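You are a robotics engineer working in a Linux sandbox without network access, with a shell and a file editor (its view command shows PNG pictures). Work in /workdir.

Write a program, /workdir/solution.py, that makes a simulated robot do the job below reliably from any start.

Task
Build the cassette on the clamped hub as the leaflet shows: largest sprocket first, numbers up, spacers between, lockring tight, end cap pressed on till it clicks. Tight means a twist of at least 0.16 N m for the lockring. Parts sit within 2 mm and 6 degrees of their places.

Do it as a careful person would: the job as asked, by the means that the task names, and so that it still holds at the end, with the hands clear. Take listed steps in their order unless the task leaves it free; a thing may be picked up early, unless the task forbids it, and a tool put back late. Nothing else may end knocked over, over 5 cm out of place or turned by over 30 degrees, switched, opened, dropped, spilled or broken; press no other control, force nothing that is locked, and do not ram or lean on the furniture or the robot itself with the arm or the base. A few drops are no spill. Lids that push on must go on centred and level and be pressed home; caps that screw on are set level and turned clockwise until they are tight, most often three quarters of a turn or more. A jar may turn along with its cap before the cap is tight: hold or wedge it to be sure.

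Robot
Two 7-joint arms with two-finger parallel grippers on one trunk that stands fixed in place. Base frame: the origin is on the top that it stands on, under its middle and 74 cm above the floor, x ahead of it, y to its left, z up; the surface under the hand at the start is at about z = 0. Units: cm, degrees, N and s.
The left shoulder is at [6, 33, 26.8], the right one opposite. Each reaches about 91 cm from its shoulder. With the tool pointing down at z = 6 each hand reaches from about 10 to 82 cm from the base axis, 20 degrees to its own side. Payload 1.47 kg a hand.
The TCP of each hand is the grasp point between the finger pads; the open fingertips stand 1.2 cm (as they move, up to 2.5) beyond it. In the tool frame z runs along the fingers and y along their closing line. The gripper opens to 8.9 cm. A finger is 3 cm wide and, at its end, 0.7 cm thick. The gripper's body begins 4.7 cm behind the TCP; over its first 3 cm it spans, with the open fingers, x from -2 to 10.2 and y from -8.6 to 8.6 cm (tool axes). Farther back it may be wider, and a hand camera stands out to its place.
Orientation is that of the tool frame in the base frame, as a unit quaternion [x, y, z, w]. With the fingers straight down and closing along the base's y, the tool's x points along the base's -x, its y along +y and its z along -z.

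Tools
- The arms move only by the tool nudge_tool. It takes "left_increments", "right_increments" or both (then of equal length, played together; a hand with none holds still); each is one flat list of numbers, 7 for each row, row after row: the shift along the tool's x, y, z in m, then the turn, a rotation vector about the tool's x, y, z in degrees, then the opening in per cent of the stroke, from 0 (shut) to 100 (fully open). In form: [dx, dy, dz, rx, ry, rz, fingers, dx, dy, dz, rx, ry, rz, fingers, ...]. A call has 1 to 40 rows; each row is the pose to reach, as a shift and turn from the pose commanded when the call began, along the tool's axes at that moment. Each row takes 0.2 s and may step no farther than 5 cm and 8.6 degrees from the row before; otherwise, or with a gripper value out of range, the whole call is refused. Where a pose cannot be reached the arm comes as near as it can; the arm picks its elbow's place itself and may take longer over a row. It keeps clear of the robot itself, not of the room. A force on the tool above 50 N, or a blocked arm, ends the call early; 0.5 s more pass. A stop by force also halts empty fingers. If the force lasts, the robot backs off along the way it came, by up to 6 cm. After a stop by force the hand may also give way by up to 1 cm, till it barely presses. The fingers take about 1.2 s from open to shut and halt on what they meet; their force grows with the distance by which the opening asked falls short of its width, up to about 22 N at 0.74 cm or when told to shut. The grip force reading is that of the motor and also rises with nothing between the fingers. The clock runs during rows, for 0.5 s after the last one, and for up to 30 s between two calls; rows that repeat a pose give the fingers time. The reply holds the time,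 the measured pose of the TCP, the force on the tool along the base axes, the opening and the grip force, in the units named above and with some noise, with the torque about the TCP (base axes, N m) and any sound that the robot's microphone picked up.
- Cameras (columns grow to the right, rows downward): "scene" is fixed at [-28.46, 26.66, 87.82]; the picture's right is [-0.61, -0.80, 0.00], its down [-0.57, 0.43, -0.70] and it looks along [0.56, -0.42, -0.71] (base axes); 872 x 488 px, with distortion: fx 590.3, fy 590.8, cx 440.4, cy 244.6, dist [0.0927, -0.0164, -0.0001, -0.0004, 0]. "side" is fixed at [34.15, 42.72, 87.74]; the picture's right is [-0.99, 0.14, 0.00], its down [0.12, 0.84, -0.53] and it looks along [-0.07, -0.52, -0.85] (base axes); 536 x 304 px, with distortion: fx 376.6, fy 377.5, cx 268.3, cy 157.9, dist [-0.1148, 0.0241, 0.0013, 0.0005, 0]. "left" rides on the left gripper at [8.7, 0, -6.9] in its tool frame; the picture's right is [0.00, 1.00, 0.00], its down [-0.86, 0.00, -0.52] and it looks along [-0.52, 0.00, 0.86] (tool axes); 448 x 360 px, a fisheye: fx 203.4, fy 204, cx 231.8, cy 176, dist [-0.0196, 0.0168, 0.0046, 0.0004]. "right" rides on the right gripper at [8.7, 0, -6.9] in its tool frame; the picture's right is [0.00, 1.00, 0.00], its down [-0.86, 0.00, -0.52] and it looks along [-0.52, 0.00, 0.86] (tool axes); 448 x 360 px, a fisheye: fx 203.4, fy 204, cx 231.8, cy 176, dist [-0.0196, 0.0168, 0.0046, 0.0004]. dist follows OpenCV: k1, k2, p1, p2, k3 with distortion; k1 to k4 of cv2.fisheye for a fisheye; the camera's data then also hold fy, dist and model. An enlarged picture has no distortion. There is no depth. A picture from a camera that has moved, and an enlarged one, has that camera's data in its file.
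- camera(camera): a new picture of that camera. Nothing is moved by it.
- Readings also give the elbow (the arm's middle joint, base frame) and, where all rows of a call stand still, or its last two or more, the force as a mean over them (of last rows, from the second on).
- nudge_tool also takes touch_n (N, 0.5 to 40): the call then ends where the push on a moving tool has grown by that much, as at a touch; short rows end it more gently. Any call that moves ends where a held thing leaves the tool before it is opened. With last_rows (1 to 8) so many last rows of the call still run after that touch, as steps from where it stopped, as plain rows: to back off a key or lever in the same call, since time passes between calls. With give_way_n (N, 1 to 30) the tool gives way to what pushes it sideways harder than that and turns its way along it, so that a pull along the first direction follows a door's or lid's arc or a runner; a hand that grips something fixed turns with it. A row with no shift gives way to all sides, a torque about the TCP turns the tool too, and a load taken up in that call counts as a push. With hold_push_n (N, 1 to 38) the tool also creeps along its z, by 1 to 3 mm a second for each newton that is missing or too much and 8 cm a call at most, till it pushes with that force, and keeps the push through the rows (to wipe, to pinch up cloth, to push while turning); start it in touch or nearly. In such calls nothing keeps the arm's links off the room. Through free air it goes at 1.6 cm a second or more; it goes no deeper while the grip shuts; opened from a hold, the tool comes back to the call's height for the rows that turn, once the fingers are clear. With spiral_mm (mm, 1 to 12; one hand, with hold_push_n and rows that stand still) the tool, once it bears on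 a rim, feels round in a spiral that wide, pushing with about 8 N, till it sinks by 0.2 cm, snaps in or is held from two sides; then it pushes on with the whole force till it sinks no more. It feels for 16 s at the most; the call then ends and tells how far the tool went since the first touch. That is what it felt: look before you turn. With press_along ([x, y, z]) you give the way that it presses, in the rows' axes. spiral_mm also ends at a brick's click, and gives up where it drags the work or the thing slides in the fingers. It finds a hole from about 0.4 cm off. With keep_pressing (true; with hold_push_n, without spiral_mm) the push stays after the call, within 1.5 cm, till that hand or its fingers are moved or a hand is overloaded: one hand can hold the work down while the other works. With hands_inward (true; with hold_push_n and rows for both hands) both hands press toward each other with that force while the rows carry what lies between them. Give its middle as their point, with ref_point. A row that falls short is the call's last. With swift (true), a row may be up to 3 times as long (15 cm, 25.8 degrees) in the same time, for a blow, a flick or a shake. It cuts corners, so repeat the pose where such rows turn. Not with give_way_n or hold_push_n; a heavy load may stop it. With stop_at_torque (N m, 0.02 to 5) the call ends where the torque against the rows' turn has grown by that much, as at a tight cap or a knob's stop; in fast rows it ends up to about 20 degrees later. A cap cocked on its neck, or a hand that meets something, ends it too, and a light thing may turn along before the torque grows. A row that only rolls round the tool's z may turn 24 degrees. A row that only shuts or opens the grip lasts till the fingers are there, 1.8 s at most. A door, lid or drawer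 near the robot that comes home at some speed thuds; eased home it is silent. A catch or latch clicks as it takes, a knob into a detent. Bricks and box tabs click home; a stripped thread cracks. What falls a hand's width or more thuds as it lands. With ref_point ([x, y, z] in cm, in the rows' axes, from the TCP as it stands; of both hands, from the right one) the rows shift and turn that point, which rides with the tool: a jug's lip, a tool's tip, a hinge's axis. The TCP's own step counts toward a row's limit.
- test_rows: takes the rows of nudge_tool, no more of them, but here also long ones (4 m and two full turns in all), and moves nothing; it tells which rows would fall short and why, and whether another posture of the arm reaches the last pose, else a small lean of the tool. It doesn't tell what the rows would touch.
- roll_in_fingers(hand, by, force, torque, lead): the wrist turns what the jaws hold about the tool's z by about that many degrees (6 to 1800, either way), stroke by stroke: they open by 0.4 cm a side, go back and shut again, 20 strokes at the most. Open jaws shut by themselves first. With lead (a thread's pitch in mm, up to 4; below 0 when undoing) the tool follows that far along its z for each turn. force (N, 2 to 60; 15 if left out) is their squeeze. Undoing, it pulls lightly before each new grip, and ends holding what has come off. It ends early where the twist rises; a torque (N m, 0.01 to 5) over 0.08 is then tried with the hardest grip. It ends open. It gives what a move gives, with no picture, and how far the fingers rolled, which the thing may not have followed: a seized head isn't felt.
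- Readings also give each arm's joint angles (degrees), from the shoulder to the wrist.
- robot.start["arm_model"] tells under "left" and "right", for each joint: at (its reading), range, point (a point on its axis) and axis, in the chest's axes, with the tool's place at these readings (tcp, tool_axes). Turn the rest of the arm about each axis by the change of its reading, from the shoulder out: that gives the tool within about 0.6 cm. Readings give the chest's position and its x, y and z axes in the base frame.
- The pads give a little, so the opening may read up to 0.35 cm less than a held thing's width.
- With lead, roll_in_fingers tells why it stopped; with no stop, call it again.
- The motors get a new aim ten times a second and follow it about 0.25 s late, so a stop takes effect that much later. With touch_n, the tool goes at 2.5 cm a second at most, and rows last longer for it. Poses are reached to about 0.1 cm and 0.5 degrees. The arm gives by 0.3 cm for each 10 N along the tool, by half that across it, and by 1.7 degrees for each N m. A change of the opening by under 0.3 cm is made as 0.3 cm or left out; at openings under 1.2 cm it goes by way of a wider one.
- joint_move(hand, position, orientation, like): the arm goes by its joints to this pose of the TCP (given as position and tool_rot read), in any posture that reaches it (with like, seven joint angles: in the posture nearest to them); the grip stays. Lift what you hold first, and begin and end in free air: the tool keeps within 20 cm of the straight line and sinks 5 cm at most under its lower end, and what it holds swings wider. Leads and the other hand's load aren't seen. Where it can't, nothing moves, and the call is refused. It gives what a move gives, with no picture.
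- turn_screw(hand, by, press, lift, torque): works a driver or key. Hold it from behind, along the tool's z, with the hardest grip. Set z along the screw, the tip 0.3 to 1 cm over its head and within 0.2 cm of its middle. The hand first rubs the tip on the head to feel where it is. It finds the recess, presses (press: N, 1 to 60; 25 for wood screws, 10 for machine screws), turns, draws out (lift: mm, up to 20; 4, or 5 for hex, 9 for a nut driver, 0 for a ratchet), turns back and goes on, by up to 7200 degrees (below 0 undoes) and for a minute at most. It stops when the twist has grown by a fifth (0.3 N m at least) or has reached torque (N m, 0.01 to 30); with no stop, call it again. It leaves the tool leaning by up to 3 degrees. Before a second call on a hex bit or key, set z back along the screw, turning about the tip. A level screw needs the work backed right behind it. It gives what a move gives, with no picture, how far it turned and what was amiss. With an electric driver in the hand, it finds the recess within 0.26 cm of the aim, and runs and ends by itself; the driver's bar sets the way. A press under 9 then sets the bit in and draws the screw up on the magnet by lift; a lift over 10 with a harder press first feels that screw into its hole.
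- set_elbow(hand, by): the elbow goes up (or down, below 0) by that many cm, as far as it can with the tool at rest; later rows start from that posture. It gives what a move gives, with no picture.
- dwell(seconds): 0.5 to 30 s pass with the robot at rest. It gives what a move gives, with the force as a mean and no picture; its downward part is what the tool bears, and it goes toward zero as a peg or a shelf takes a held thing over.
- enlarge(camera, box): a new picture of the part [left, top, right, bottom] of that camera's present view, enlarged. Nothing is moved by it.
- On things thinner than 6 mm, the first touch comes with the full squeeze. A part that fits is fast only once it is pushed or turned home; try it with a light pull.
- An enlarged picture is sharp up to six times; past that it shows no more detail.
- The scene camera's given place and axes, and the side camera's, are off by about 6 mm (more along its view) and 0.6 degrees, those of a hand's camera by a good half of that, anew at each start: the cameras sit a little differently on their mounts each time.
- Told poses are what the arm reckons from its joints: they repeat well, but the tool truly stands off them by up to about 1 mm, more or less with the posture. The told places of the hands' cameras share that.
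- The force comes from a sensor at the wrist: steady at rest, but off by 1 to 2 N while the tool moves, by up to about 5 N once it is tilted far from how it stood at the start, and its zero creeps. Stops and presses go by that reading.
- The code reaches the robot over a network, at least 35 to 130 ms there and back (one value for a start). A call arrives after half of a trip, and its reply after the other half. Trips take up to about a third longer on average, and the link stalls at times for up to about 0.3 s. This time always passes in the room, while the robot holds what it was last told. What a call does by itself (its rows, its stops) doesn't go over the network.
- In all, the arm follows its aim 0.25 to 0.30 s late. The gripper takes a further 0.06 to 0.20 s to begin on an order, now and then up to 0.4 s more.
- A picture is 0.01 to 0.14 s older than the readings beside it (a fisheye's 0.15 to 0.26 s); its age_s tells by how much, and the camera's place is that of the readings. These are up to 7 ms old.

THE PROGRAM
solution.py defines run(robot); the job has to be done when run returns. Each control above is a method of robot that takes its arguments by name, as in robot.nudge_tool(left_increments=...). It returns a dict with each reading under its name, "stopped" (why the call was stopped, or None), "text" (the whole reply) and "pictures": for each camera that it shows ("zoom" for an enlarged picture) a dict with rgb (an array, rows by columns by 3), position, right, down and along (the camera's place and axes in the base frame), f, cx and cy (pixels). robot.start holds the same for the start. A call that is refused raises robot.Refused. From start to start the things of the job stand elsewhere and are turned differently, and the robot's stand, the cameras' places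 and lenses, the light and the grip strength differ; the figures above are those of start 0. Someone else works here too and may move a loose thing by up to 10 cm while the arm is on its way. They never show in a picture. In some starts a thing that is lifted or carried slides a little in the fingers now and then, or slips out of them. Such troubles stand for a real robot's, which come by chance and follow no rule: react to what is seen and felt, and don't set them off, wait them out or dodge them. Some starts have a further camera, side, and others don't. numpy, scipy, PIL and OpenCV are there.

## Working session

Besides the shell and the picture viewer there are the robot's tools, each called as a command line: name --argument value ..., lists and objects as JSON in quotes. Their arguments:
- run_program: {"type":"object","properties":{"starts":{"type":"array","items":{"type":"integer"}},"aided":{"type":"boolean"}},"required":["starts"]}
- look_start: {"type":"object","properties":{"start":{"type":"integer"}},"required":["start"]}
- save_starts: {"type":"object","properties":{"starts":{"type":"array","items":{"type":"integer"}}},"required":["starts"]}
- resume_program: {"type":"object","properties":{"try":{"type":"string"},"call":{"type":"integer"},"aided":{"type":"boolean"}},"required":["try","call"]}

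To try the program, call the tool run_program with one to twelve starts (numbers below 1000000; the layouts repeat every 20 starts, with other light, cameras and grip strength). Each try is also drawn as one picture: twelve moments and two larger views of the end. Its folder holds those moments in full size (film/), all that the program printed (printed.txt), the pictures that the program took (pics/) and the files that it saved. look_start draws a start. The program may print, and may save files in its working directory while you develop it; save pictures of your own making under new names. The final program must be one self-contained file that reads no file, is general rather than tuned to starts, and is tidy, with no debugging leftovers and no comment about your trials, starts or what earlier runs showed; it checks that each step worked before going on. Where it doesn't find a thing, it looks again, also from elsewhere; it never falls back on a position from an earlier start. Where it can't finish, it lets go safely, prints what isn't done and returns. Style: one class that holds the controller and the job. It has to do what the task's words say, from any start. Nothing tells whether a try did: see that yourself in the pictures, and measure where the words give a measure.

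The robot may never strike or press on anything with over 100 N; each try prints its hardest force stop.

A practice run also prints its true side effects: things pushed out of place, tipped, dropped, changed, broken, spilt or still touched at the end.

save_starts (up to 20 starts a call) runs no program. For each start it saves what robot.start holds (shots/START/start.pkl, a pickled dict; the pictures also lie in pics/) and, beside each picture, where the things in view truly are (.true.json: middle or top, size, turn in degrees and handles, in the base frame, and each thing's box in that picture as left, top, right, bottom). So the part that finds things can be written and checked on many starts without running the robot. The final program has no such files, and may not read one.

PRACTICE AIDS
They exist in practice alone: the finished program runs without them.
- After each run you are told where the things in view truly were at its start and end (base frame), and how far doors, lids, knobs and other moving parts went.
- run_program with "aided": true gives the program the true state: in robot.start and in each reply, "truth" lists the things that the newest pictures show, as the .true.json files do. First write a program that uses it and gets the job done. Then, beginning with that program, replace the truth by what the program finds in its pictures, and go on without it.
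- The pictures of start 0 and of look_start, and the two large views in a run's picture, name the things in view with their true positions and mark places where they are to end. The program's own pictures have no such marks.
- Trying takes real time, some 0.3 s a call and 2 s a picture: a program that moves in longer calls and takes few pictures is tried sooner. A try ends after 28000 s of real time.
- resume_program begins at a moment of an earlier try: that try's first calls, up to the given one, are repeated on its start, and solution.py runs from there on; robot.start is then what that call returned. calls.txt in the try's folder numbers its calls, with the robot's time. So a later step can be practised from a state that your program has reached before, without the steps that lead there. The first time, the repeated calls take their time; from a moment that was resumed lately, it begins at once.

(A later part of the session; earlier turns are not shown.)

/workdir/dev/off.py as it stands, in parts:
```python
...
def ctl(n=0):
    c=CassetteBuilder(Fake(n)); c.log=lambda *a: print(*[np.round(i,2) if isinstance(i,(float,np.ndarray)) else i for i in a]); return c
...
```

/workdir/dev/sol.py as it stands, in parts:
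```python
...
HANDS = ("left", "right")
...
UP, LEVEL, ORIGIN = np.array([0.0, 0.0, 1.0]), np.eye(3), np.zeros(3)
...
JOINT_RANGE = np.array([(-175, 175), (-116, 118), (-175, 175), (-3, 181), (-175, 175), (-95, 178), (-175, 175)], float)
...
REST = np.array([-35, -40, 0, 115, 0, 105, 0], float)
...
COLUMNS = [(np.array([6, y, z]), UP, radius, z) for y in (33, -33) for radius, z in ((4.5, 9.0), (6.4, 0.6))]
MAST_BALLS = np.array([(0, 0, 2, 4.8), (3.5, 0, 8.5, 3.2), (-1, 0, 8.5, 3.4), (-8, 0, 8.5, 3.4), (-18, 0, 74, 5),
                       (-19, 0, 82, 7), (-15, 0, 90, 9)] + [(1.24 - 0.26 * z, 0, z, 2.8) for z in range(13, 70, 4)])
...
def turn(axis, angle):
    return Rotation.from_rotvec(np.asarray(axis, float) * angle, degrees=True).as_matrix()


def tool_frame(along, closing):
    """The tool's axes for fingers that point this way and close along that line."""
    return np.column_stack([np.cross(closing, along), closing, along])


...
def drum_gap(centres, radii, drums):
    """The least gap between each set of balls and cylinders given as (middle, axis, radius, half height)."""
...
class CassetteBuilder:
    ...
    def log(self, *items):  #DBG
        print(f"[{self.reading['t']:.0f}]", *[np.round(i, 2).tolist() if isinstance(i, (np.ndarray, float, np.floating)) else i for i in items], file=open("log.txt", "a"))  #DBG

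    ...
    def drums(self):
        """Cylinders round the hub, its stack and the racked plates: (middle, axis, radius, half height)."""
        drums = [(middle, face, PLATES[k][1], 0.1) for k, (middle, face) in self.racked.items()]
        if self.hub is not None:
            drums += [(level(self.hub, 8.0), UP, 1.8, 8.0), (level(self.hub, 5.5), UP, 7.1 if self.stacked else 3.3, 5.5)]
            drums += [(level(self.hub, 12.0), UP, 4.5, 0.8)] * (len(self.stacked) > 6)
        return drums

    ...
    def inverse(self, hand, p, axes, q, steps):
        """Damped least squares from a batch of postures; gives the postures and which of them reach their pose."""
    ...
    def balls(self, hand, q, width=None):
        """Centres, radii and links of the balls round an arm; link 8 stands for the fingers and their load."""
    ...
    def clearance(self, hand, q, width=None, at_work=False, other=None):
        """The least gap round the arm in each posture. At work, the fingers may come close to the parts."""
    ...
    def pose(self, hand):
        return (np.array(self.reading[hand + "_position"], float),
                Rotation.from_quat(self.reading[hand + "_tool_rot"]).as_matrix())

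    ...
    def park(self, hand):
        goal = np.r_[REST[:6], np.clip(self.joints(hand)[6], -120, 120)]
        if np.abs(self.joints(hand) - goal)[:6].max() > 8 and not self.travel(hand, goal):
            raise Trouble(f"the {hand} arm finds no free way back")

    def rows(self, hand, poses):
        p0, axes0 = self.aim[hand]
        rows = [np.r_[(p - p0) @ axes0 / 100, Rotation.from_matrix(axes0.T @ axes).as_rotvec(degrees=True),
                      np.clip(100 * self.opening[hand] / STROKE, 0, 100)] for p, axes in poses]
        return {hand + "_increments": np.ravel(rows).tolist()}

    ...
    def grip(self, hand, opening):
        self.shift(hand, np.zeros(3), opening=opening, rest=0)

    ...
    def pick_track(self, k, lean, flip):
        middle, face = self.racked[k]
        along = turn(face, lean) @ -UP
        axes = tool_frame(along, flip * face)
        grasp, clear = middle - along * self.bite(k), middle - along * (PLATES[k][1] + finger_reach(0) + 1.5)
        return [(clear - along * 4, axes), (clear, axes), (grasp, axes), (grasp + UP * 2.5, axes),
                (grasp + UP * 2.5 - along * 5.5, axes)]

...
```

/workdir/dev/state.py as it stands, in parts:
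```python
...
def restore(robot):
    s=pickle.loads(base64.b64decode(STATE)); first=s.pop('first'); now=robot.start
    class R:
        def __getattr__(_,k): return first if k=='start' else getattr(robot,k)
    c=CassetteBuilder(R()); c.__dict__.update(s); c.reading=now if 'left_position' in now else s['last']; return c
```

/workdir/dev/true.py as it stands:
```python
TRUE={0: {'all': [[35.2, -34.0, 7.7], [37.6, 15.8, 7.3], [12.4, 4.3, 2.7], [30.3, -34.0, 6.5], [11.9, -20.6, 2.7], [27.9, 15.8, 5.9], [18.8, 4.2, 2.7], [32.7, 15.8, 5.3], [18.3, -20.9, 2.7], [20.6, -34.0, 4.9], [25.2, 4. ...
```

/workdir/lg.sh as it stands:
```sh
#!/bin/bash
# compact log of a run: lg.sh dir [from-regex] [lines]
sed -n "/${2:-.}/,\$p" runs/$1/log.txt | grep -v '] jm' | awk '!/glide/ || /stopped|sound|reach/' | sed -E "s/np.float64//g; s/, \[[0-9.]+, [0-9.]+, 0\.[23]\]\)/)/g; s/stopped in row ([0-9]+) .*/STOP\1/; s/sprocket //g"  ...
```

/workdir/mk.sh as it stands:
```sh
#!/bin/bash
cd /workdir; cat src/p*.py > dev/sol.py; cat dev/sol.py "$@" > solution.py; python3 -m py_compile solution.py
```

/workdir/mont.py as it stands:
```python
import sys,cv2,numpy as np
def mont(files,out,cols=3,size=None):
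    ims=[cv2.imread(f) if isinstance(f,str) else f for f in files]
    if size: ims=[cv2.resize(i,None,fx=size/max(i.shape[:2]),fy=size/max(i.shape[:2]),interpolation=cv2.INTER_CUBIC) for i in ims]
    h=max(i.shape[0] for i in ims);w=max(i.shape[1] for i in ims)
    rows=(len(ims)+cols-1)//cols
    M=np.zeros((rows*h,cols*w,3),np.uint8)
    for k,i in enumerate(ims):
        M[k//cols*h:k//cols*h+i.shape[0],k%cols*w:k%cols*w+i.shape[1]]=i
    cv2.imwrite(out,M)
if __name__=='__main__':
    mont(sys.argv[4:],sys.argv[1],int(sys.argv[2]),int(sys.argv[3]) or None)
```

resume_program --try "022_start0" --call 507 --aided true

```text
start 0: the program crashed; ended at 787 s after 46 calls; force stops 2, the hardest at 253 N; side effects: none; picture: runs/023_start0/film.png
truly, at the start (base frame, cm): spoke guard middle [35.2, -34.0, 7.7], turned -90.0 degrees; shiny thirty-two-tooth sprocket middle [37.6, 15.8, 7.3], turned -90.0 degrees; sprocket spacer middle [12.4, 4.3, 2.7], turned -90.0 degrees; shiny twenty-eight-tooth sprocket middle [30.3, -34.0, 6.5], turned -90.0 degrees; sprocket spacer middle [11.9, -20.6, 2.7], turned -93.0 degrees; shiny twenty-five-tooth sprocket middle [27.9, 15.8, 5.9], turned -90.0 degrees; sprocket spacer middle [18.8, 4.2, 2.7], turned -90.0 degrees; shiny twenty-two-tooth sprocket middle [32.7, 15.8, 5.3], turned -90.0 degrees; sprocket spacer middle [18.3, -20.9, 2.7], turned -93.0 degrees; shiny twenty-tooth sprocket middle [20.6, -34.0, 4.9], turned -90.0 degrees; sprocket spacer middle [25.2, 4.2, 2.7], turned -90.0 degrees; shiny eighteen-tooth sprocket middle [23.1, 15.7, 4.5], turned -90.0 degrees; sprocket spacer middle [24.7, -21.2, 2.7], turned -93.0 degrees; shiny sixteen-tooth sprocket middle [25.4, -34.0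, 4.1], turned -90.0 degrees; sprocket spacer middle [31.6, 4.2, 2.7], turned -90.0 degrees; shiny fourteen-tooth sprocket middle [18.2, 15.7, 3.7], turned -90.0 degrees
truly, at the end (base frame, cm): spoke guard middle [25.8, -9.0, 10.4], turned -48.0 degrees; shiny thirty-two-tooth sprocket middle [25.8, -9.0, 10.9], turned -10.0 degrees; shiny twenty-eight-tooth sprocket middle [25.8, -9.0, 11.3], turned -50.0 degrees; shiny twenty-five-tooth sprocket middle [25.8, -9.0, 11.8], turned -10.0 degrees; shiny twenty-two-tooth sprocket middle [25.8, -9.0, 12.2], turned -10.0 degrees; sprocket spacer middle [26.5, -9.3, 14.5], turned -80.0 degrees; shiny twenty-tooth sprocket middle [25.8, -9.0, 12.6], turned -10.0 degrees; shiny eighteen-tooth sprocket middle [25.8, -9.0, 13.0], turned -170.0 degrees; sprocket spacer middle [25.8, -9.0, 13.7], turned -73.0 degrees; shiny sixteen-tooth sprocket middle [25.8, -9.0, 13.4], turned -50.0 degrees; shiny fourteen-tooth sprocket middle [26.1, -9.2, 14.4], turned -125.0 degrees; shiny twelve-tooth sprocket middle [15.8, -33.8, 3.3], turned -90.0 degrees; lockring middle [14.2, -2.7, 0.7], turned -111.0 degrees; axle end cap middle [17.1, -8.1, 1.0], turned -85.0 degrees; pedal barrel middle [32.0, -47.5, 5.2], turned -90.0 degrees; spindle nut middle [24.6, -50.9, 2.5], turned -90.0 degrees
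Traceback (most recent call last):
  File "solution.py", line 1007, in run
    c.fit_plate(9); c.shift('left',ORIGIN); save(c,'plate9'); truth(c)
    ~~~~~~~~~~~^^^
  File "solution.py", line 967, in fit_plate
    hand, offset, held = self.take_plate(k)
                         ~~~~~~~~~~~~~~~^^^
  File "solution.py", line 779, in take_plate
    hand, n = self.send([self.pick_track(k, *hold) for hold in holds], 1.6, extra)
              ~~~~~~~~~^^^^^^^^^^^^^^^^^^^^^^^^^^^^^^^^^^^^^^^^^^^^^^^^^^^^^^^^^^^
  File "solution.py", line 455, in send
    raise Trouble("neither arm can get to its work")
RuntimeError: neither arm can get to its work
```

```bash
cd /workdir; ./lg.sh 023_start0; ls runs/023_start0/pics/*zoom.png | wc -l; python3 mont.py v/a.png 4 448 $(ls runs/023_start0/pics/*zoom.png | tail -12)
```

```text
[714] send {'left': 9999, 'right': 299}
[734] station fails right [21.99, 14.27, 49.68, 150.48, 156.66, -62.64, 3.42] 438.73
[744] station fails right [36.26, -16.92, 34.12, 162.25, -9.58, 78.59, 161.13] 494.83
[746] station fails right [35.09, -17.16, 35.38, 162.26, -9.25, 78.52, 160.77] 331.32
[756] station fails right [23.51, 36.1, 53.75, 144.72, 146.98, -73.21, 22.98] 338.84
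[766] station fails right [60.55, -14.22, 8.52, 161.94, -14.9, 80.05, 167.04] 366.69
[774] REFUSED right [136.84, 86.8, -100.06, 154.87, -138.82, -79.33, 74.83]
[774] REFUSED right [136.84, 86.8, -100.06, 154.87, -138.82, -79.33, 74.83]
[774] REFUSED right [136.84, 86.8, -100.06, 154.87, -138.82, -79.33, 74.83]
[774] REFUSED right [136.84, 86.8, -100.06, 154.87, -138.82, -79.33, 74.83]
[774] REFUSED right [136.84, 86.8, -100.06, 154.87, -138.82, -79.33, 74.83]
[774] station fails right [136.84, 86.8, -100.06, 154.87, -138.82, -79.33, 74.83] 415.5
[778] station fails right [72.29, 25.52, -138.71, 161.35, -154.11, -61.27, 0.71] 419.53
0ls: cannot access 'runs/023_start0/pics/*zoom.png': No such file or directory
ls: cannot access 'runs/023_start0/pics/*zoom.png': No such file or directory
Traceback (most recent call last):
  File "/workdir/mont.py", line 12, in <module>
    mont(sys.argv[4:],sys.argv[1],int(sys.argv[2]),int(sys.argv[3]) or None)
    ~~~~^^^^^^^^^^^^^^^^^^^^^^^^^^^^^^^^^^^^^^^^^^^^^^^^^^^^^^^^^^^^^^^^^^^^
  File "/workdir/mont.py", line 5, in mont
    h=max(i.shape[0] for i in ims);w=max(i.shape[1] for i in ims)
ValueError: max() iterable argument is empty
```

View /workdir/v/a.png

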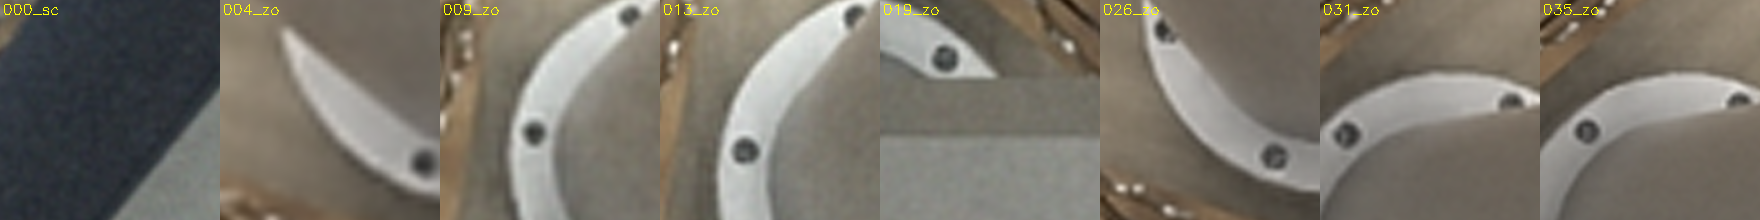

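```bash
cd /workdir; cut -c1-260 runs/023_start0/log.txt | grep -v REFUSED
```

```text
[714] send {'left': 9999, 'right': 299}
[716] glide right [25.74, -9.06, 22.01] err [0.0, 0.01, -0.01] 0.0 w 1.66 F [-0.8, -0.2, -0.6]  []
[722] jm right [34.8, 3.51, 45.87] [90.64, 6.07, -69.54, 136.96, -59.67, -87.0, 9.8] dq 175.27 None
[725] jm right [35.34, -5.49, 12.19] [34.44, -7.86, 17.74, 148.69, 136.13, -1.07, -78.29] dq 2.26 None
[728] jm right [25.77, -17.54, 6.24] [28.22, 3.21, 33.71, 149.58, 146.4, -31.86, -37.43] dq 63.0 stopped (right hand): the force on the tool passed its limit at 253 N (the readings are from after the stop); the commanded pose is now the measured one
[730] jm right [15.76, -27.18, 11.38] [21.99, 14.27, 49.68, 150.48, 156.66, -62.64, 3.42] dq 103.46 stopped (right hand): the force on the tool passed its limit at 212 N (the readings are from after the stop); the commanded pose is now the measured one
[732] jm right [33.7, -26.3, 12.31] [38.72, -14.41, 13.87, 163.75, 119.54, -31.57, -3.5] dq 0.49 None
[734] jm right [15.76, -27.18, 11.38] [21.99, 14.27, 49.68, 150.48, 156.66, -62.64, 3.42] dq 0.27 None
[734] station fails right [21.99, 14.27, 49.68, 150.48, 156.66, -62.64, 3.42] 438.73
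[736] jm right [32.8, -15.62, 21.29] [35.94, -7.12, 40.12, 149.57, 120.27, -54.98, 58.0] dq 0.54 None
[738] jm right [38.0, -4.91, 19.68] [26.63, -1.81, 43.32, 142.59, 104.67, -37.08, 59.61] dq 5.77 None
[739] jm right [37.43, 16.3, 16.13] [43.83, 21.68, 26.15, 107.98, 125.83, -19.93, 59.49] dq 2.13 None
[741] jm right [22.08, 16.43, 24.39] [42.75, -9.53, 26.35, 136.92, 70.15, 24.39, 105.93] dq 2.25 None
[743] jm right [13.03, -15.81, 12.15] [42.69, -41.07, 24.99, 165.73, 16.59, 69.48, 150.37] dq 1.01 None
[744] jm right [15.76, -25.87, 10.07] [36.26, -16.92, 34.12, 162.25, -9.58, 78.59, 161.13] dq 1.28 None
[744] station fails right [36.26, -16.92, 34.12, 162.25, -9.58, 78.59, 161.13] 494.83
[746] jm right [15.76, -25.87, 10.07] [35.09, -17.16, 35.38, 162.26, -9.25, 78.52, 160.77] dq 0.13 None
[746] station fails right [35.09, -17.16, 35.38, 162.26, -9.25, 78.52, 160.77] 331.32
[748] jm right [19.63, -25.07, 22.64] [20.35, -51.85, 44.16, 155.61, -5.67, 92.81, 163.43] dq 0.53 None
[749] jm right [22.83, -16.35, 31.3] [23.68, -57.76, 41.04, 145.79, -9.31, 83.74, 165.66] dq 2.58 None
[751] jm right [32.98, 4.97, 26.35] [23.42, -26.74, 39.39, 151.88, 53.89, 6.58, 108.06] dq 0.42 None
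[754] jm right [33.31, -30.45, 19.34] [25.73, 5.91, 36.48, 158.06, 115.18, -70.24, 52.73] dq 0.23 None
[755] jm right [22.74, -30.16, 13.3] [22.07, 27.67, 49.1, 152.49, 134.95, -77.0, 27.94] dq 1.43 None
[756] jm right [15.76, -25.87, 10.07] [23.51, 36.1, 53.75, 144.72, 146.98, -73.21, 22.98] dq 1.49 None
[756] station fails right [23.51, 36.1, 53.75, 144.72, 146.98, -73.21, 22.98] 338.84
[757] jm right [17.07, -29.77, 11.38] [16.38, 34.78, 50.82, 147.36, 146.67, -75.25, 17.98] dq 1.52 None
[758] jm right [25.97, -27.75, 19.27] [17.65, 10.38, 46.6, 144.35, 140.26, -77.96, 20.14] dq 0.74 None
[761] jm right [40.89, 13.11, 33.71] [27.91, -6.71, 32.27, 133.24, 45.67, -7.08, 99.46] dq 2.61 None
[763] jm right [14.92, 10.79, 19.28] [58.82, -3.41, 13.43, 127.9, 18.34, 54.9, 118.26] dq 9.42 None
[764] jm right [7.4, -14.99, 9.36] [54.14, -9.07, 19.06, 153.12, 12.76, 74.92, 123.92] dq 1.04 None
[766] jm right [15.76, -25.87, 10.07] [60.55, -14.22, 8.52, 161.94, -14.9, 80.05, 167.04] dq 0.52 None
[766] station fails right [60.55, -14.22, 8.52, 161.94, -14.9, 80.05, 167.04] 366.69
[768] jm right [28.59, -14.88, 29.99] [90.32, -36.23, -20.38, 137.23, -38.03, 95.02, 148.74] dq 6.02 None
[770] jm right [35.96, 7.24, 14.2] [109.82, 3.53, -55.61, 138.82, -65.07, 17.55, 98.3] dq 11.11 None
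[773] jm right [20.52, 6.01, 13.44] [135.34, 42.15, -95.02, 140.35, -94.23, -57.91, 50.39] dq 2.05 None
[774] jm right [5.61, -11.19, 14.31] [162.98, 58.38, -110.1, 148.78, -126.89, -81.05, 103.47] dq 1.02 None
[774] station fails right [136.84, 86.8, -100.06, 154.87, -138.82, -79.33, 74.83] 415.5
[778] jm right [15.76, -37.63, 13.22] [72.29, 25.52, -138.71, 161.35, -154.11, -61.27, 0.71] dq 4.49 None
[778] station fails right [72.29, 25.52, -138.71, 161.35, -154.11, -61.27, 0.71] 419.53
[780] jm right [24.44, -37.5, 19.48] [71.99, 3.56, -126.56, 143.37, -150.35, -72.15, -9.99] dq 2.86 None
[782] jm right [43.44, -83.01, 37.66] [5.35, 2.71, -51.42, 111.94, -73.85, 36.34, -17.36] dq 7.68 None
[785] jm right [25.55, -46.69, 44.29] [-35.0, -40.0, 0.0, 115.0, 0.0, 105.0, -2.7] dq 0.7 None
[787] glide left [25.64, 46.63, 44.24] err [-0.09, 0.09, 0.02] 0.0 w 1.66 F [-0.7, -0.5, -0.3]  []
```

View /workdir/runs/023_start0/film.png

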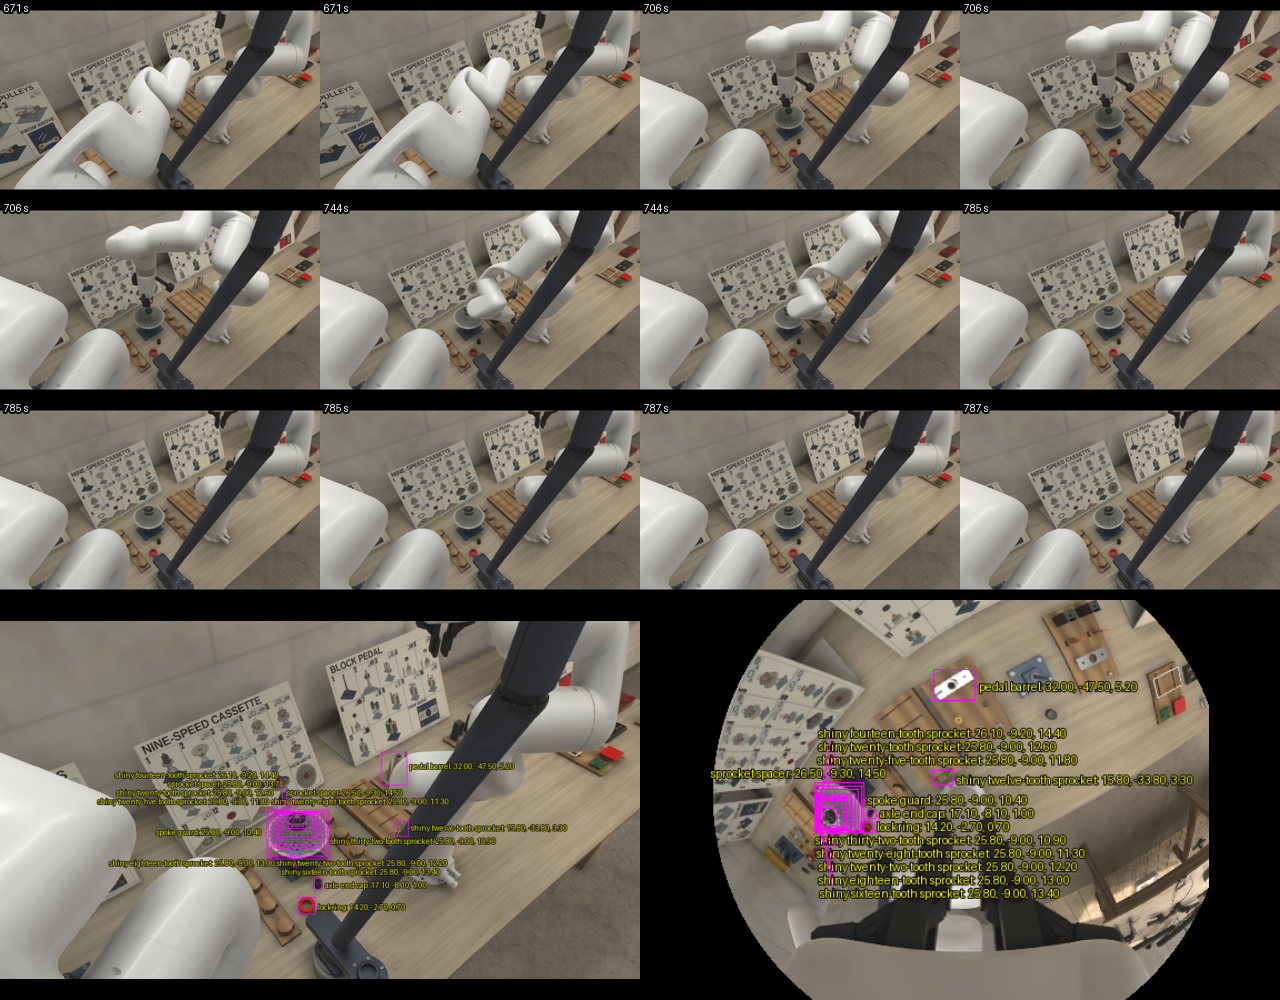

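```bash
cd /workdir; cat > dev/x6.py <<'E'
def run(robot):
    c=restore(robot); c.aim={h:c.pose(h) for h in HANDS}
    c.park('right'); c.park('left'); c.grip('left',1.6); c.grip('right',1.6)
    c.racked[9]=(np.array([15.8,-33.8,3.27]),np.array([-1.,0,0]))
    for hand in HANDS:
        for f in (1,-1):
            for l in (-40,0,30,40,50,60):
                t=robot.test_rows(**c.rows(hand,c.pick_track(9,l,f)[2:3]))['text']
                c.log(hand,f,l,t.split('short: row 1 (row 1:')[-1][:200])
        c.grip(hand,6.4)
        for f in (1,-1):
            for l in (0,15,30):
                along=turn([0,1,0],l)@-UP; ax=tool_frame(along,f*np.array([0,1.,0]))
                t=robot.test_rows(**c.rows(hand,[(c.racked[9][0]-along*1.4,ax)]))['text']
                c.log('rim',hand,f,l,ax[:,0],t.split('short: row 1 (row 1:')[-1][:200])
E
./mk.sh dev/true.py dev/xh.py dev/state.py dev/x6.py; cat > dev/t9.py <<'E'
from off import *
n=0
c=ctl(n); c.hub=np.array([26,-9,0.]); c.boxes=c.room(c.hub); c.axis={h:c.hub for h in HANDS}
k=9
c.racked={j:(np.array(m),np.array(f)) for j,(m,f) in TRUE[n]['plates'].items() if j>=k}; c.stacked={j:0 for j in range(k)}
for f in (1,-1):
  for l in (40,50):
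    for m in (0,2):
        p,ax=c.pick_track(k,l,f)[m]
        q=c.rng.uniform([-170,-110,-170,10,-170,-90,-170],[170,110,170,178,170,170,170],(300,7))
        q,ok=c.inverse('left',p,ax,q,60); q=q[ok]
        room=np.minimum(q - JOINT_RANGE[:, 0], JOINT_RANGE[:, 1] - q).min(1); q=q[room>15]
        g=c.clearance('left',q,1.6,m>0,REST); b=g.argmax()
        ce,r,link=c.balls('left',q[b],1.6)
        print(f,l,m,len(q),g[b].round(1),q[b].round(),'col',drum_gap(ce,r,COLUMNS[2:]).round(1),'drums',drum_gap(ce[:,link<8],r[link<8],c.drums()).round(1),'lowest',(ce[0,:,2]-r)[link<8].min().round(1))
E
python3 dev/t9.py
```

```text
1 40 0 71 -1.2 [116.  46. -60. 109. -80. -44.  88.] col [3.9] drums [5.5] lowest 13.5
1 40 2 91 0.4 [ 68.  42.   3. 100. -93. -11.  76.] col [0.6] drums [3.8] lowest 7.7
1 50 0 85 -1.0 [ 100.   24.  -18.  118.  138.   15. -138.] col [4.6] drums [2.8] lowest 10.6
1 50 2 81 1.2 [-148.  -74. -107.  111.   45.  -45. -100.] col [1.2] drums [4.5] lowest 5.7
-1 40 0 94 -1.0 [135.  37. -57. 118. 102.  27.  94.] col [3.9] drums [2.7] lowest 9.7
-1 40 2 83 0.4 [  65.   42.    7.  100.  -93.   -9. -106.] col [0.6] drums [3.6] lowest 3.9
-1 50 0 74 1.7 [-159.  -68. -100.  126.   49.  -49.   83.] col [4.6] drums [2.1] lowest 6.3
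-1 50 2 82 -1.6 [-150.  -97.  -88.  106.   44.  -60.   55.] col [1.2] drums [1.9] lowest 1.4
```

resume_program --try "022_start0" --call 507

```text
start 0: the program ran to its end; ended at 732 s after 44 calls; force stops 0; side effects: none; picture: runs/024_start0/film.png
truly, at the start (base frame, cm): spoke guard middle [35.2, -34.0, 7.7], turned -90.0 degrees; shiny thirty-two-tooth sprocket middle [37.6, 15.8, 7.3], turned -90.0 degrees; sprocket spacer middle [12.4, 4.3, 2.7], turned -90.0 degrees; shiny twenty-eight-tooth sprocket middle [30.3, -34.0, 6.5], turned -90.0 degrees; sprocket spacer middle [11.9, -20.6, 2.7], turned -93.0 degrees; shiny twenty-five-tooth sprocket middle [27.9, 15.8, 5.9], turned -90.0 degrees; sprocket spacer middle [18.8, 4.2, 2.7], turned -90.0 degrees; shiny twenty-two-tooth sprocket middle [32.7, 15.8, 5.3], turned -90.0 degrees; sprocket spacer middle [18.3, -20.9, 2.7], turned -93.0 degrees; shiny twenty-tooth sprocket middle [20.6, -34.0, 4.9], turned -90.0 degrees; sprocket spacer middle [25.2, 4.2, 2.7], turned -90.0 degrees; shiny eighteen-tooth sprocket middle [23.1, 15.7, 4.5], turned -90.0 degrees; sprocket spacer middle [24.7, -21.2, 2.7], turned -93.0 degrees; shiny sixteen-tooth sprocket middle [25.4, -34.0, 4.1], turned -90.0 degrees; sprocket spacer middle [31.6, 4.2, 2.7], turned -90.0 degrees; shiny fourteen-tooth sprocket middle [18.2, 15.7, 3.7], turned -90.0 degrees
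truly, at the end (base frame, cm): spoke guard middle [25.8, -9.0, 10.4], turned -54.0 degrees; shiny thirty-two-tooth sprocket middle [25.8, -9.0, 10.9], turned -10.0 degrees; shiny twenty-eight-tooth sprocket middle [25.8, -9.0, 11.3], turned -50.0 degrees; shiny twenty-five-tooth sprocket middle [25.8, -9.0, 11.8], turned -10.0 degrees; shiny twenty-two-tooth sprocket middle [25.8, -9.0, 12.2], turned -10.0 degrees; sprocket spacer middle [25.8, -9.0, 14.1], turned -83.0 degrees; shiny twenty-tooth sprocket middle [25.8, -9.0, 12.6], turned -10.0 degrees; shiny eighteen-tooth sprocket middle [25.8, -9.0, 13.0], turned -170.0 degrees; shiny sixteen-tooth sprocket middle [25.8, -9.0, 13.4], turned -50.0 degrees; shiny fourteen-tooth sprocket middle [25.8, -9.0, 13.9], turned -130.0 degrees; shiny twelve-tooth sprocket middle [15.8, -33.8, 3.3], turned -90.0 degrees; lockring middle [14.2, -2.7, 0.7], turned -111.0 degrees; axle end cap middle [17.1, -8.1, 1.0], turned -85.0 degrees; pedal barrel middle [32.0, -47.5, 5.2], turned -90.0 degrees; large bearing middle [18.6, -44.1, 2.5], turned -90.0 degrees; peg board middle [25.8, -47.5, 1.9], turned -90.0 degrees
```

```bash
cd /workdir; ./lg.sh 024_start0 . 60 230
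```

```text
[725] left 1 -40  the arm would meet the robot's body; short by 50.8 cm and 95.0 degrees; no clear posture reaches the last pose from here)
[725] left 1 0  the arm would meet the robot's body; short by 47.9 cm and 91.0 degrees; no clear posture reaches the last pose from here)
[725] left 1 30  the arm would meet the robot's body; short by 45.1 cm and 88.0 degrees; no clear posture reaches the last pose from here)
[725] left 1 40  the arm would meet the robot's body; short by 41.7 cm and 81.0 degrees; no clear posture reaches the last pose from here)
[725] left 1 50  the arm would meet the robot's body; short by 40.5 cm and 79.0 degrees; no clear posture reaches the last pose from here)
[725] left 1 60  the arm would meet the robot's body; short by 39.1 cm and 77.0 degrees; no clear posture reaches the last pose from here)
[725] left -1 -40  the arm would meet the other arm; short by 25.1 cm and 11.0 degrees; no clear posture reaches the last pose from here)
[725] left -1 0  the arm would meet the other arm; short by 16.3 cm and 2.0 degrees; no clear posture reaches the last pose from here)
[725] left -1 30  the arm would meet the other arm; short by 5.7 cm and 2.0 degrees; no clear posture reaches the last pose from here)
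[725] left -1 40  the arm would meet the other arm; short by 3.4 cm and 2.0 degrees; no clear posture reaches the last pose from here)
[725] left -1 50  the arm would meet the robot's body; short by 3.2 cm and 2.0 degrees; no clear posture reaches the last pose from here)
[725] left -1 60  the arm would meet the robot's body; short by 3.0 cm and 2.0 degrees; no clear posture reaches the last pose from here)
[728] rim left 1 0 [-1.0, 0.0, 0.0]  the arm would meet the robot's body; short by 33.1 cm and 30.0 degrees; no clear posture reaches the last pose from here)
[728] rim left 1 15 [-0.97, 0.0, 0.26]  the arm would meet the robot's body; short by 32.0 cm and 29.0 degrees; no clear posture reaches the last pose from here)
[728] rim left 1 30 [-0.87, 0.0, 0.5]  the arm would meet the robot's body; short by 29.5 cm and 28.0 degrees; no clear posture reaches the last pose from here)
[728] rim left -1 0 [1.0, -0.0, 0.0]  the arm would meet the other arm; short by 17.5 cm and 20.0 degrees; no clear posture reaches the last pose from here)
[728] rim left -1 15 [0.97, 0.0, -0.26]  the arm would meet the other arm; short by 3.3 cm and 4.0 degrees; no clear posture reaches the last pose from here)
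[728] rim left -1 30 [0.87, 0.0, -0.5] every row is in reach
[728] right 1 -40  the arm would meet the robot's body; short by 2.6 cm and 5.0 degrees; no clear posture reaches the last pose from here)
[728] right 1 0  the arm would meet the robot's body; short by 9.2 cm and 18.0 degrees; no clear posture reaches the last pose from here)
[728] right 1 30  the arm would meet the robot's body; short by 12.1 cm and 24.0 degrees; no clear posture reaches the last pose from here)
[728] right 1 40  the arm would meet the robot's body; short by 14.0 cm and 29.0 degrees; no clear posture reaches the last pose from here)
[728] right 1 50  the arm would meet the robot's body; short by 17.6 cm and 37.0 degrees; no clear posture reaches the last pose from here)
[728] right 1 60  the arm would meet the robot's body; short by 19.4 cm and 43.0 degrees; no clear posture reaches the last pose from here)
[728] right -1 -40  the arm would meet the robot's body; short by 6.8 cm and 17.0 degrees; no clear posture reaches the last pose from here)
[728] right -1 0  the arm would meet the robot's body; short by 10.6 cm and 26.0 degrees; no clear posture reaches the last pose from here)
[728] right -1 30  the arm would meet the robot's body; short by 8.6 cm and 21.0 degrees; no clear posture reaches the last pose from here)
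[728] right -1 40  the arm would meet the robot's body; short by 9.2 cm and 22.0 degrees; no clear posture reaches the last pose from here)
[728] right -1 50  the arm would meet the robot's body; short by 8.4 cm and 22.0 degrees; no clear posture reaches the last pose from here)
[728] right -1 60  the arm would meet the robot's body; short by 5.4 cm and 14.0 degrees; no clear posture reaches the last pose from here)
[731] rim right 1 0 [-1.0, 0.0, 0.0]  the arm would meet the robot's body; short by 9.9 cm and 39.0 degrees; no clear posture reaches the last pose from here)
[731] rim right 1 15 [-0.97, 0.0, 0.26]  the arm would meet the robot's body; short by 6.4 cm and 25.0 degrees; no clear posture reaches the last pose from here)
[731] rim right 1 30 [-0.87, 0.0, 0.5]  the arm would meet the robot's body; short by 5.8 cm and 23.0 degrees; no clear posture reaches the last pose from here; it does with the tool turned by [0.0, 15.0, 0.0] degrees about the ba
[731] rim right -1 0 [1.0, -0.0, 0.0]  the arm would meet the robot's body; short by 10.1 cm and 2.0 degrees; no clear posture reaches the last pose from here; it does with the tool turned by [21.0, 21.0, 0.0] degrees about the ba
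[731] rim right -1 15 [0.97, 0.0, -0.26]  the arm would meet the robot's body; short by 2.1 cm and 1.0 degrees; no clear posture reaches the last pose from here; it does with the tool turned by [10.0, 11.0, -3.0] degrees about the
[731] rim right -1 30 [0.87, 0.0, -0.5] every row is in reach
```

```bash
cd /workdir; cat > dev/t10.py <<'E'
from off import *
import re
c=ctl(0)
def gaps(hand,q):
    ce,r,link=c.balls(hand,q,2); ce=ce[0]
    col=drum_gap(ce[None,link>=3],r[link>=3],COLUMNS)[0]
    mast=(np.linalg.norm(ce[link>=2,None]-MAST_BALLS[:,:3],axis=2)-r[link>=2,None]-MAST_BALLS[:,3]).min()
    i,j=np.nonzero(np.minimum(link,7)-link[:,None]>=3); d=np.linalg.norm(ce[i]-ce[j],axis=1)-r[i]-r[j]; b=d.argmin()
    room=np.minimum(q-JOINT_RANGE[:,0],JOINT_RANGE[:,1]-q)
    return round(col,1),round(mast,1),round(d[b],1),(link[i[b]],link[j[b]]),round(room.min()),room.argmin()+1
ok=[];bad=[]
for f in sorted(glob.glob('runs/*/log.txt')):
    for l in open(f):
        m=re.search(r'(jm|REFUSED|station fails) (left|right) (?:\[[^\]]*\] )?(\[[^\]]*\])(?: dq ([\d.]+) (None)?)?',l)
        if not m: continue
        q=np.array(eval(m[3]))
        if len(q)!=7: continue
        g=gaps(m[2],q)
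        if m[1]=='jm' and float(m[4])<4: ok.append((g,q))
        elif m[1]=='REFUSED' or (m[1]=='jm' and m[5] and float(m[4])>8): bad.append((f[5:8],m[1],m[4],g,q))
print(len(ok))
for k in (0,1,2,4): print(k,[ (g[k],)+((tuple(map(int,g[3])),) if k==2 else ()) for g,q in sorted(ok,key=lambda t:t[0][k])[:14]].__repr__().replace('np.float64',''))
seen=set()
for b in bad:
    if tuple(b[4]) not in seen: seen.add(tuple(b[4])); print(b[:3],[float(x) for x in b[3][:3]],tuple(map(int,b[3][3])),b[3][4:][0],int(b[3][5]),b[4].round())
E
python3 dev/t10.py
```

```text
364
0 [((2.9),), ((2.9),), ((3.7),), ((3.8),), ((4.2),), ((4.4),), ((4.4),), ((4.4),), ((4.4),), ((5.5),), ((6.7),), ((6.8),), ((6.9),), ((7.0),)]
1 [((3.7),), ((3.9),), ((4.3),), ((4.6),), ((4.7),), ((5.0),), ((5.0),), ((5.2),), ((5.3),), ((5.4),), ((5.4),), ((5.5),), ((5.5),), ((5.6),)]
2 [((1.0), (2, 5)), ((1.7), (1, 7)), ((1.7), (1, 7)), ((2.1), (2, 5)), ((2.9), (1, 7)), ((3.3), (1, 7)), ((3.4), (2, 7)), ((3.4), (2, 7)), ((3.4), (2, 7)), ((3.4), (2, 5)), ((3.5), (2, 5)), ((4.1), (2, 5)), ((4.3), (2, 5)), ((4.3), (2, 7))]
4 [(8,), (9,), (12,), (12,), (12,), (14,), (14,), (15,), (15,), (15,), (16,), (17,), (17,), (18,)]
('015', 'jm', '29.27') [18.3, 21.4, 12.5] (2, 5) 32 4 [ 66. -70. -36. 149.  51.  17. -43.]
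('019', 'jm', '8.42') [26.1, 23.6, 14.2] (2, 5) 58 4 [-45.   0.  65. 123.  -7.  83. -69.]
('019', 'REFUSED', None) [25.2, 6.4, 12.3] (2, 7) 55 6 [ -6.  12.  64. 123.  59. 123.  92.]
('019', 'REFUSED', None) [26.1, 29.1, 13.0] (2, 5) 48 7 [-83.   3.  81. 126.  58.  88. 127.]
('019', 'REFUSED', None) [22.9, 29.6, 11.6] (2, 5) 50 4 [-87.  10.  80. 131.  51.  92. 121.]
('019', 'jm', '9.5') [17.6, 10.9, 16.9] (2, 5) 24 7 [  38.   -3.   38.  119.    7.   71. -151.]
('023', 'jm', '175.27') [26.0, 24.7, 8.3] (4, 7) 8 6 [ 91.   6. -70. 137. -60. -87.  10.]
('023', 'jm', '9.42') [17.4, 12.6, 16.5] (2, 5) 53 4 [ 59.  -3.  13. 128.  18.  55. 118.]
('023', 'jm', '11.11') [26.1, 20.7, 14.8] (2, 5) 42 4 [110.   4. -56. 139. -65.  18.  98.]
('023', 'REFUSED', None) [3.7, 1.3, 4.9] (1, 7) 16 6 [ 137.   87. -100.  155. -139.  -79.   75.]
```

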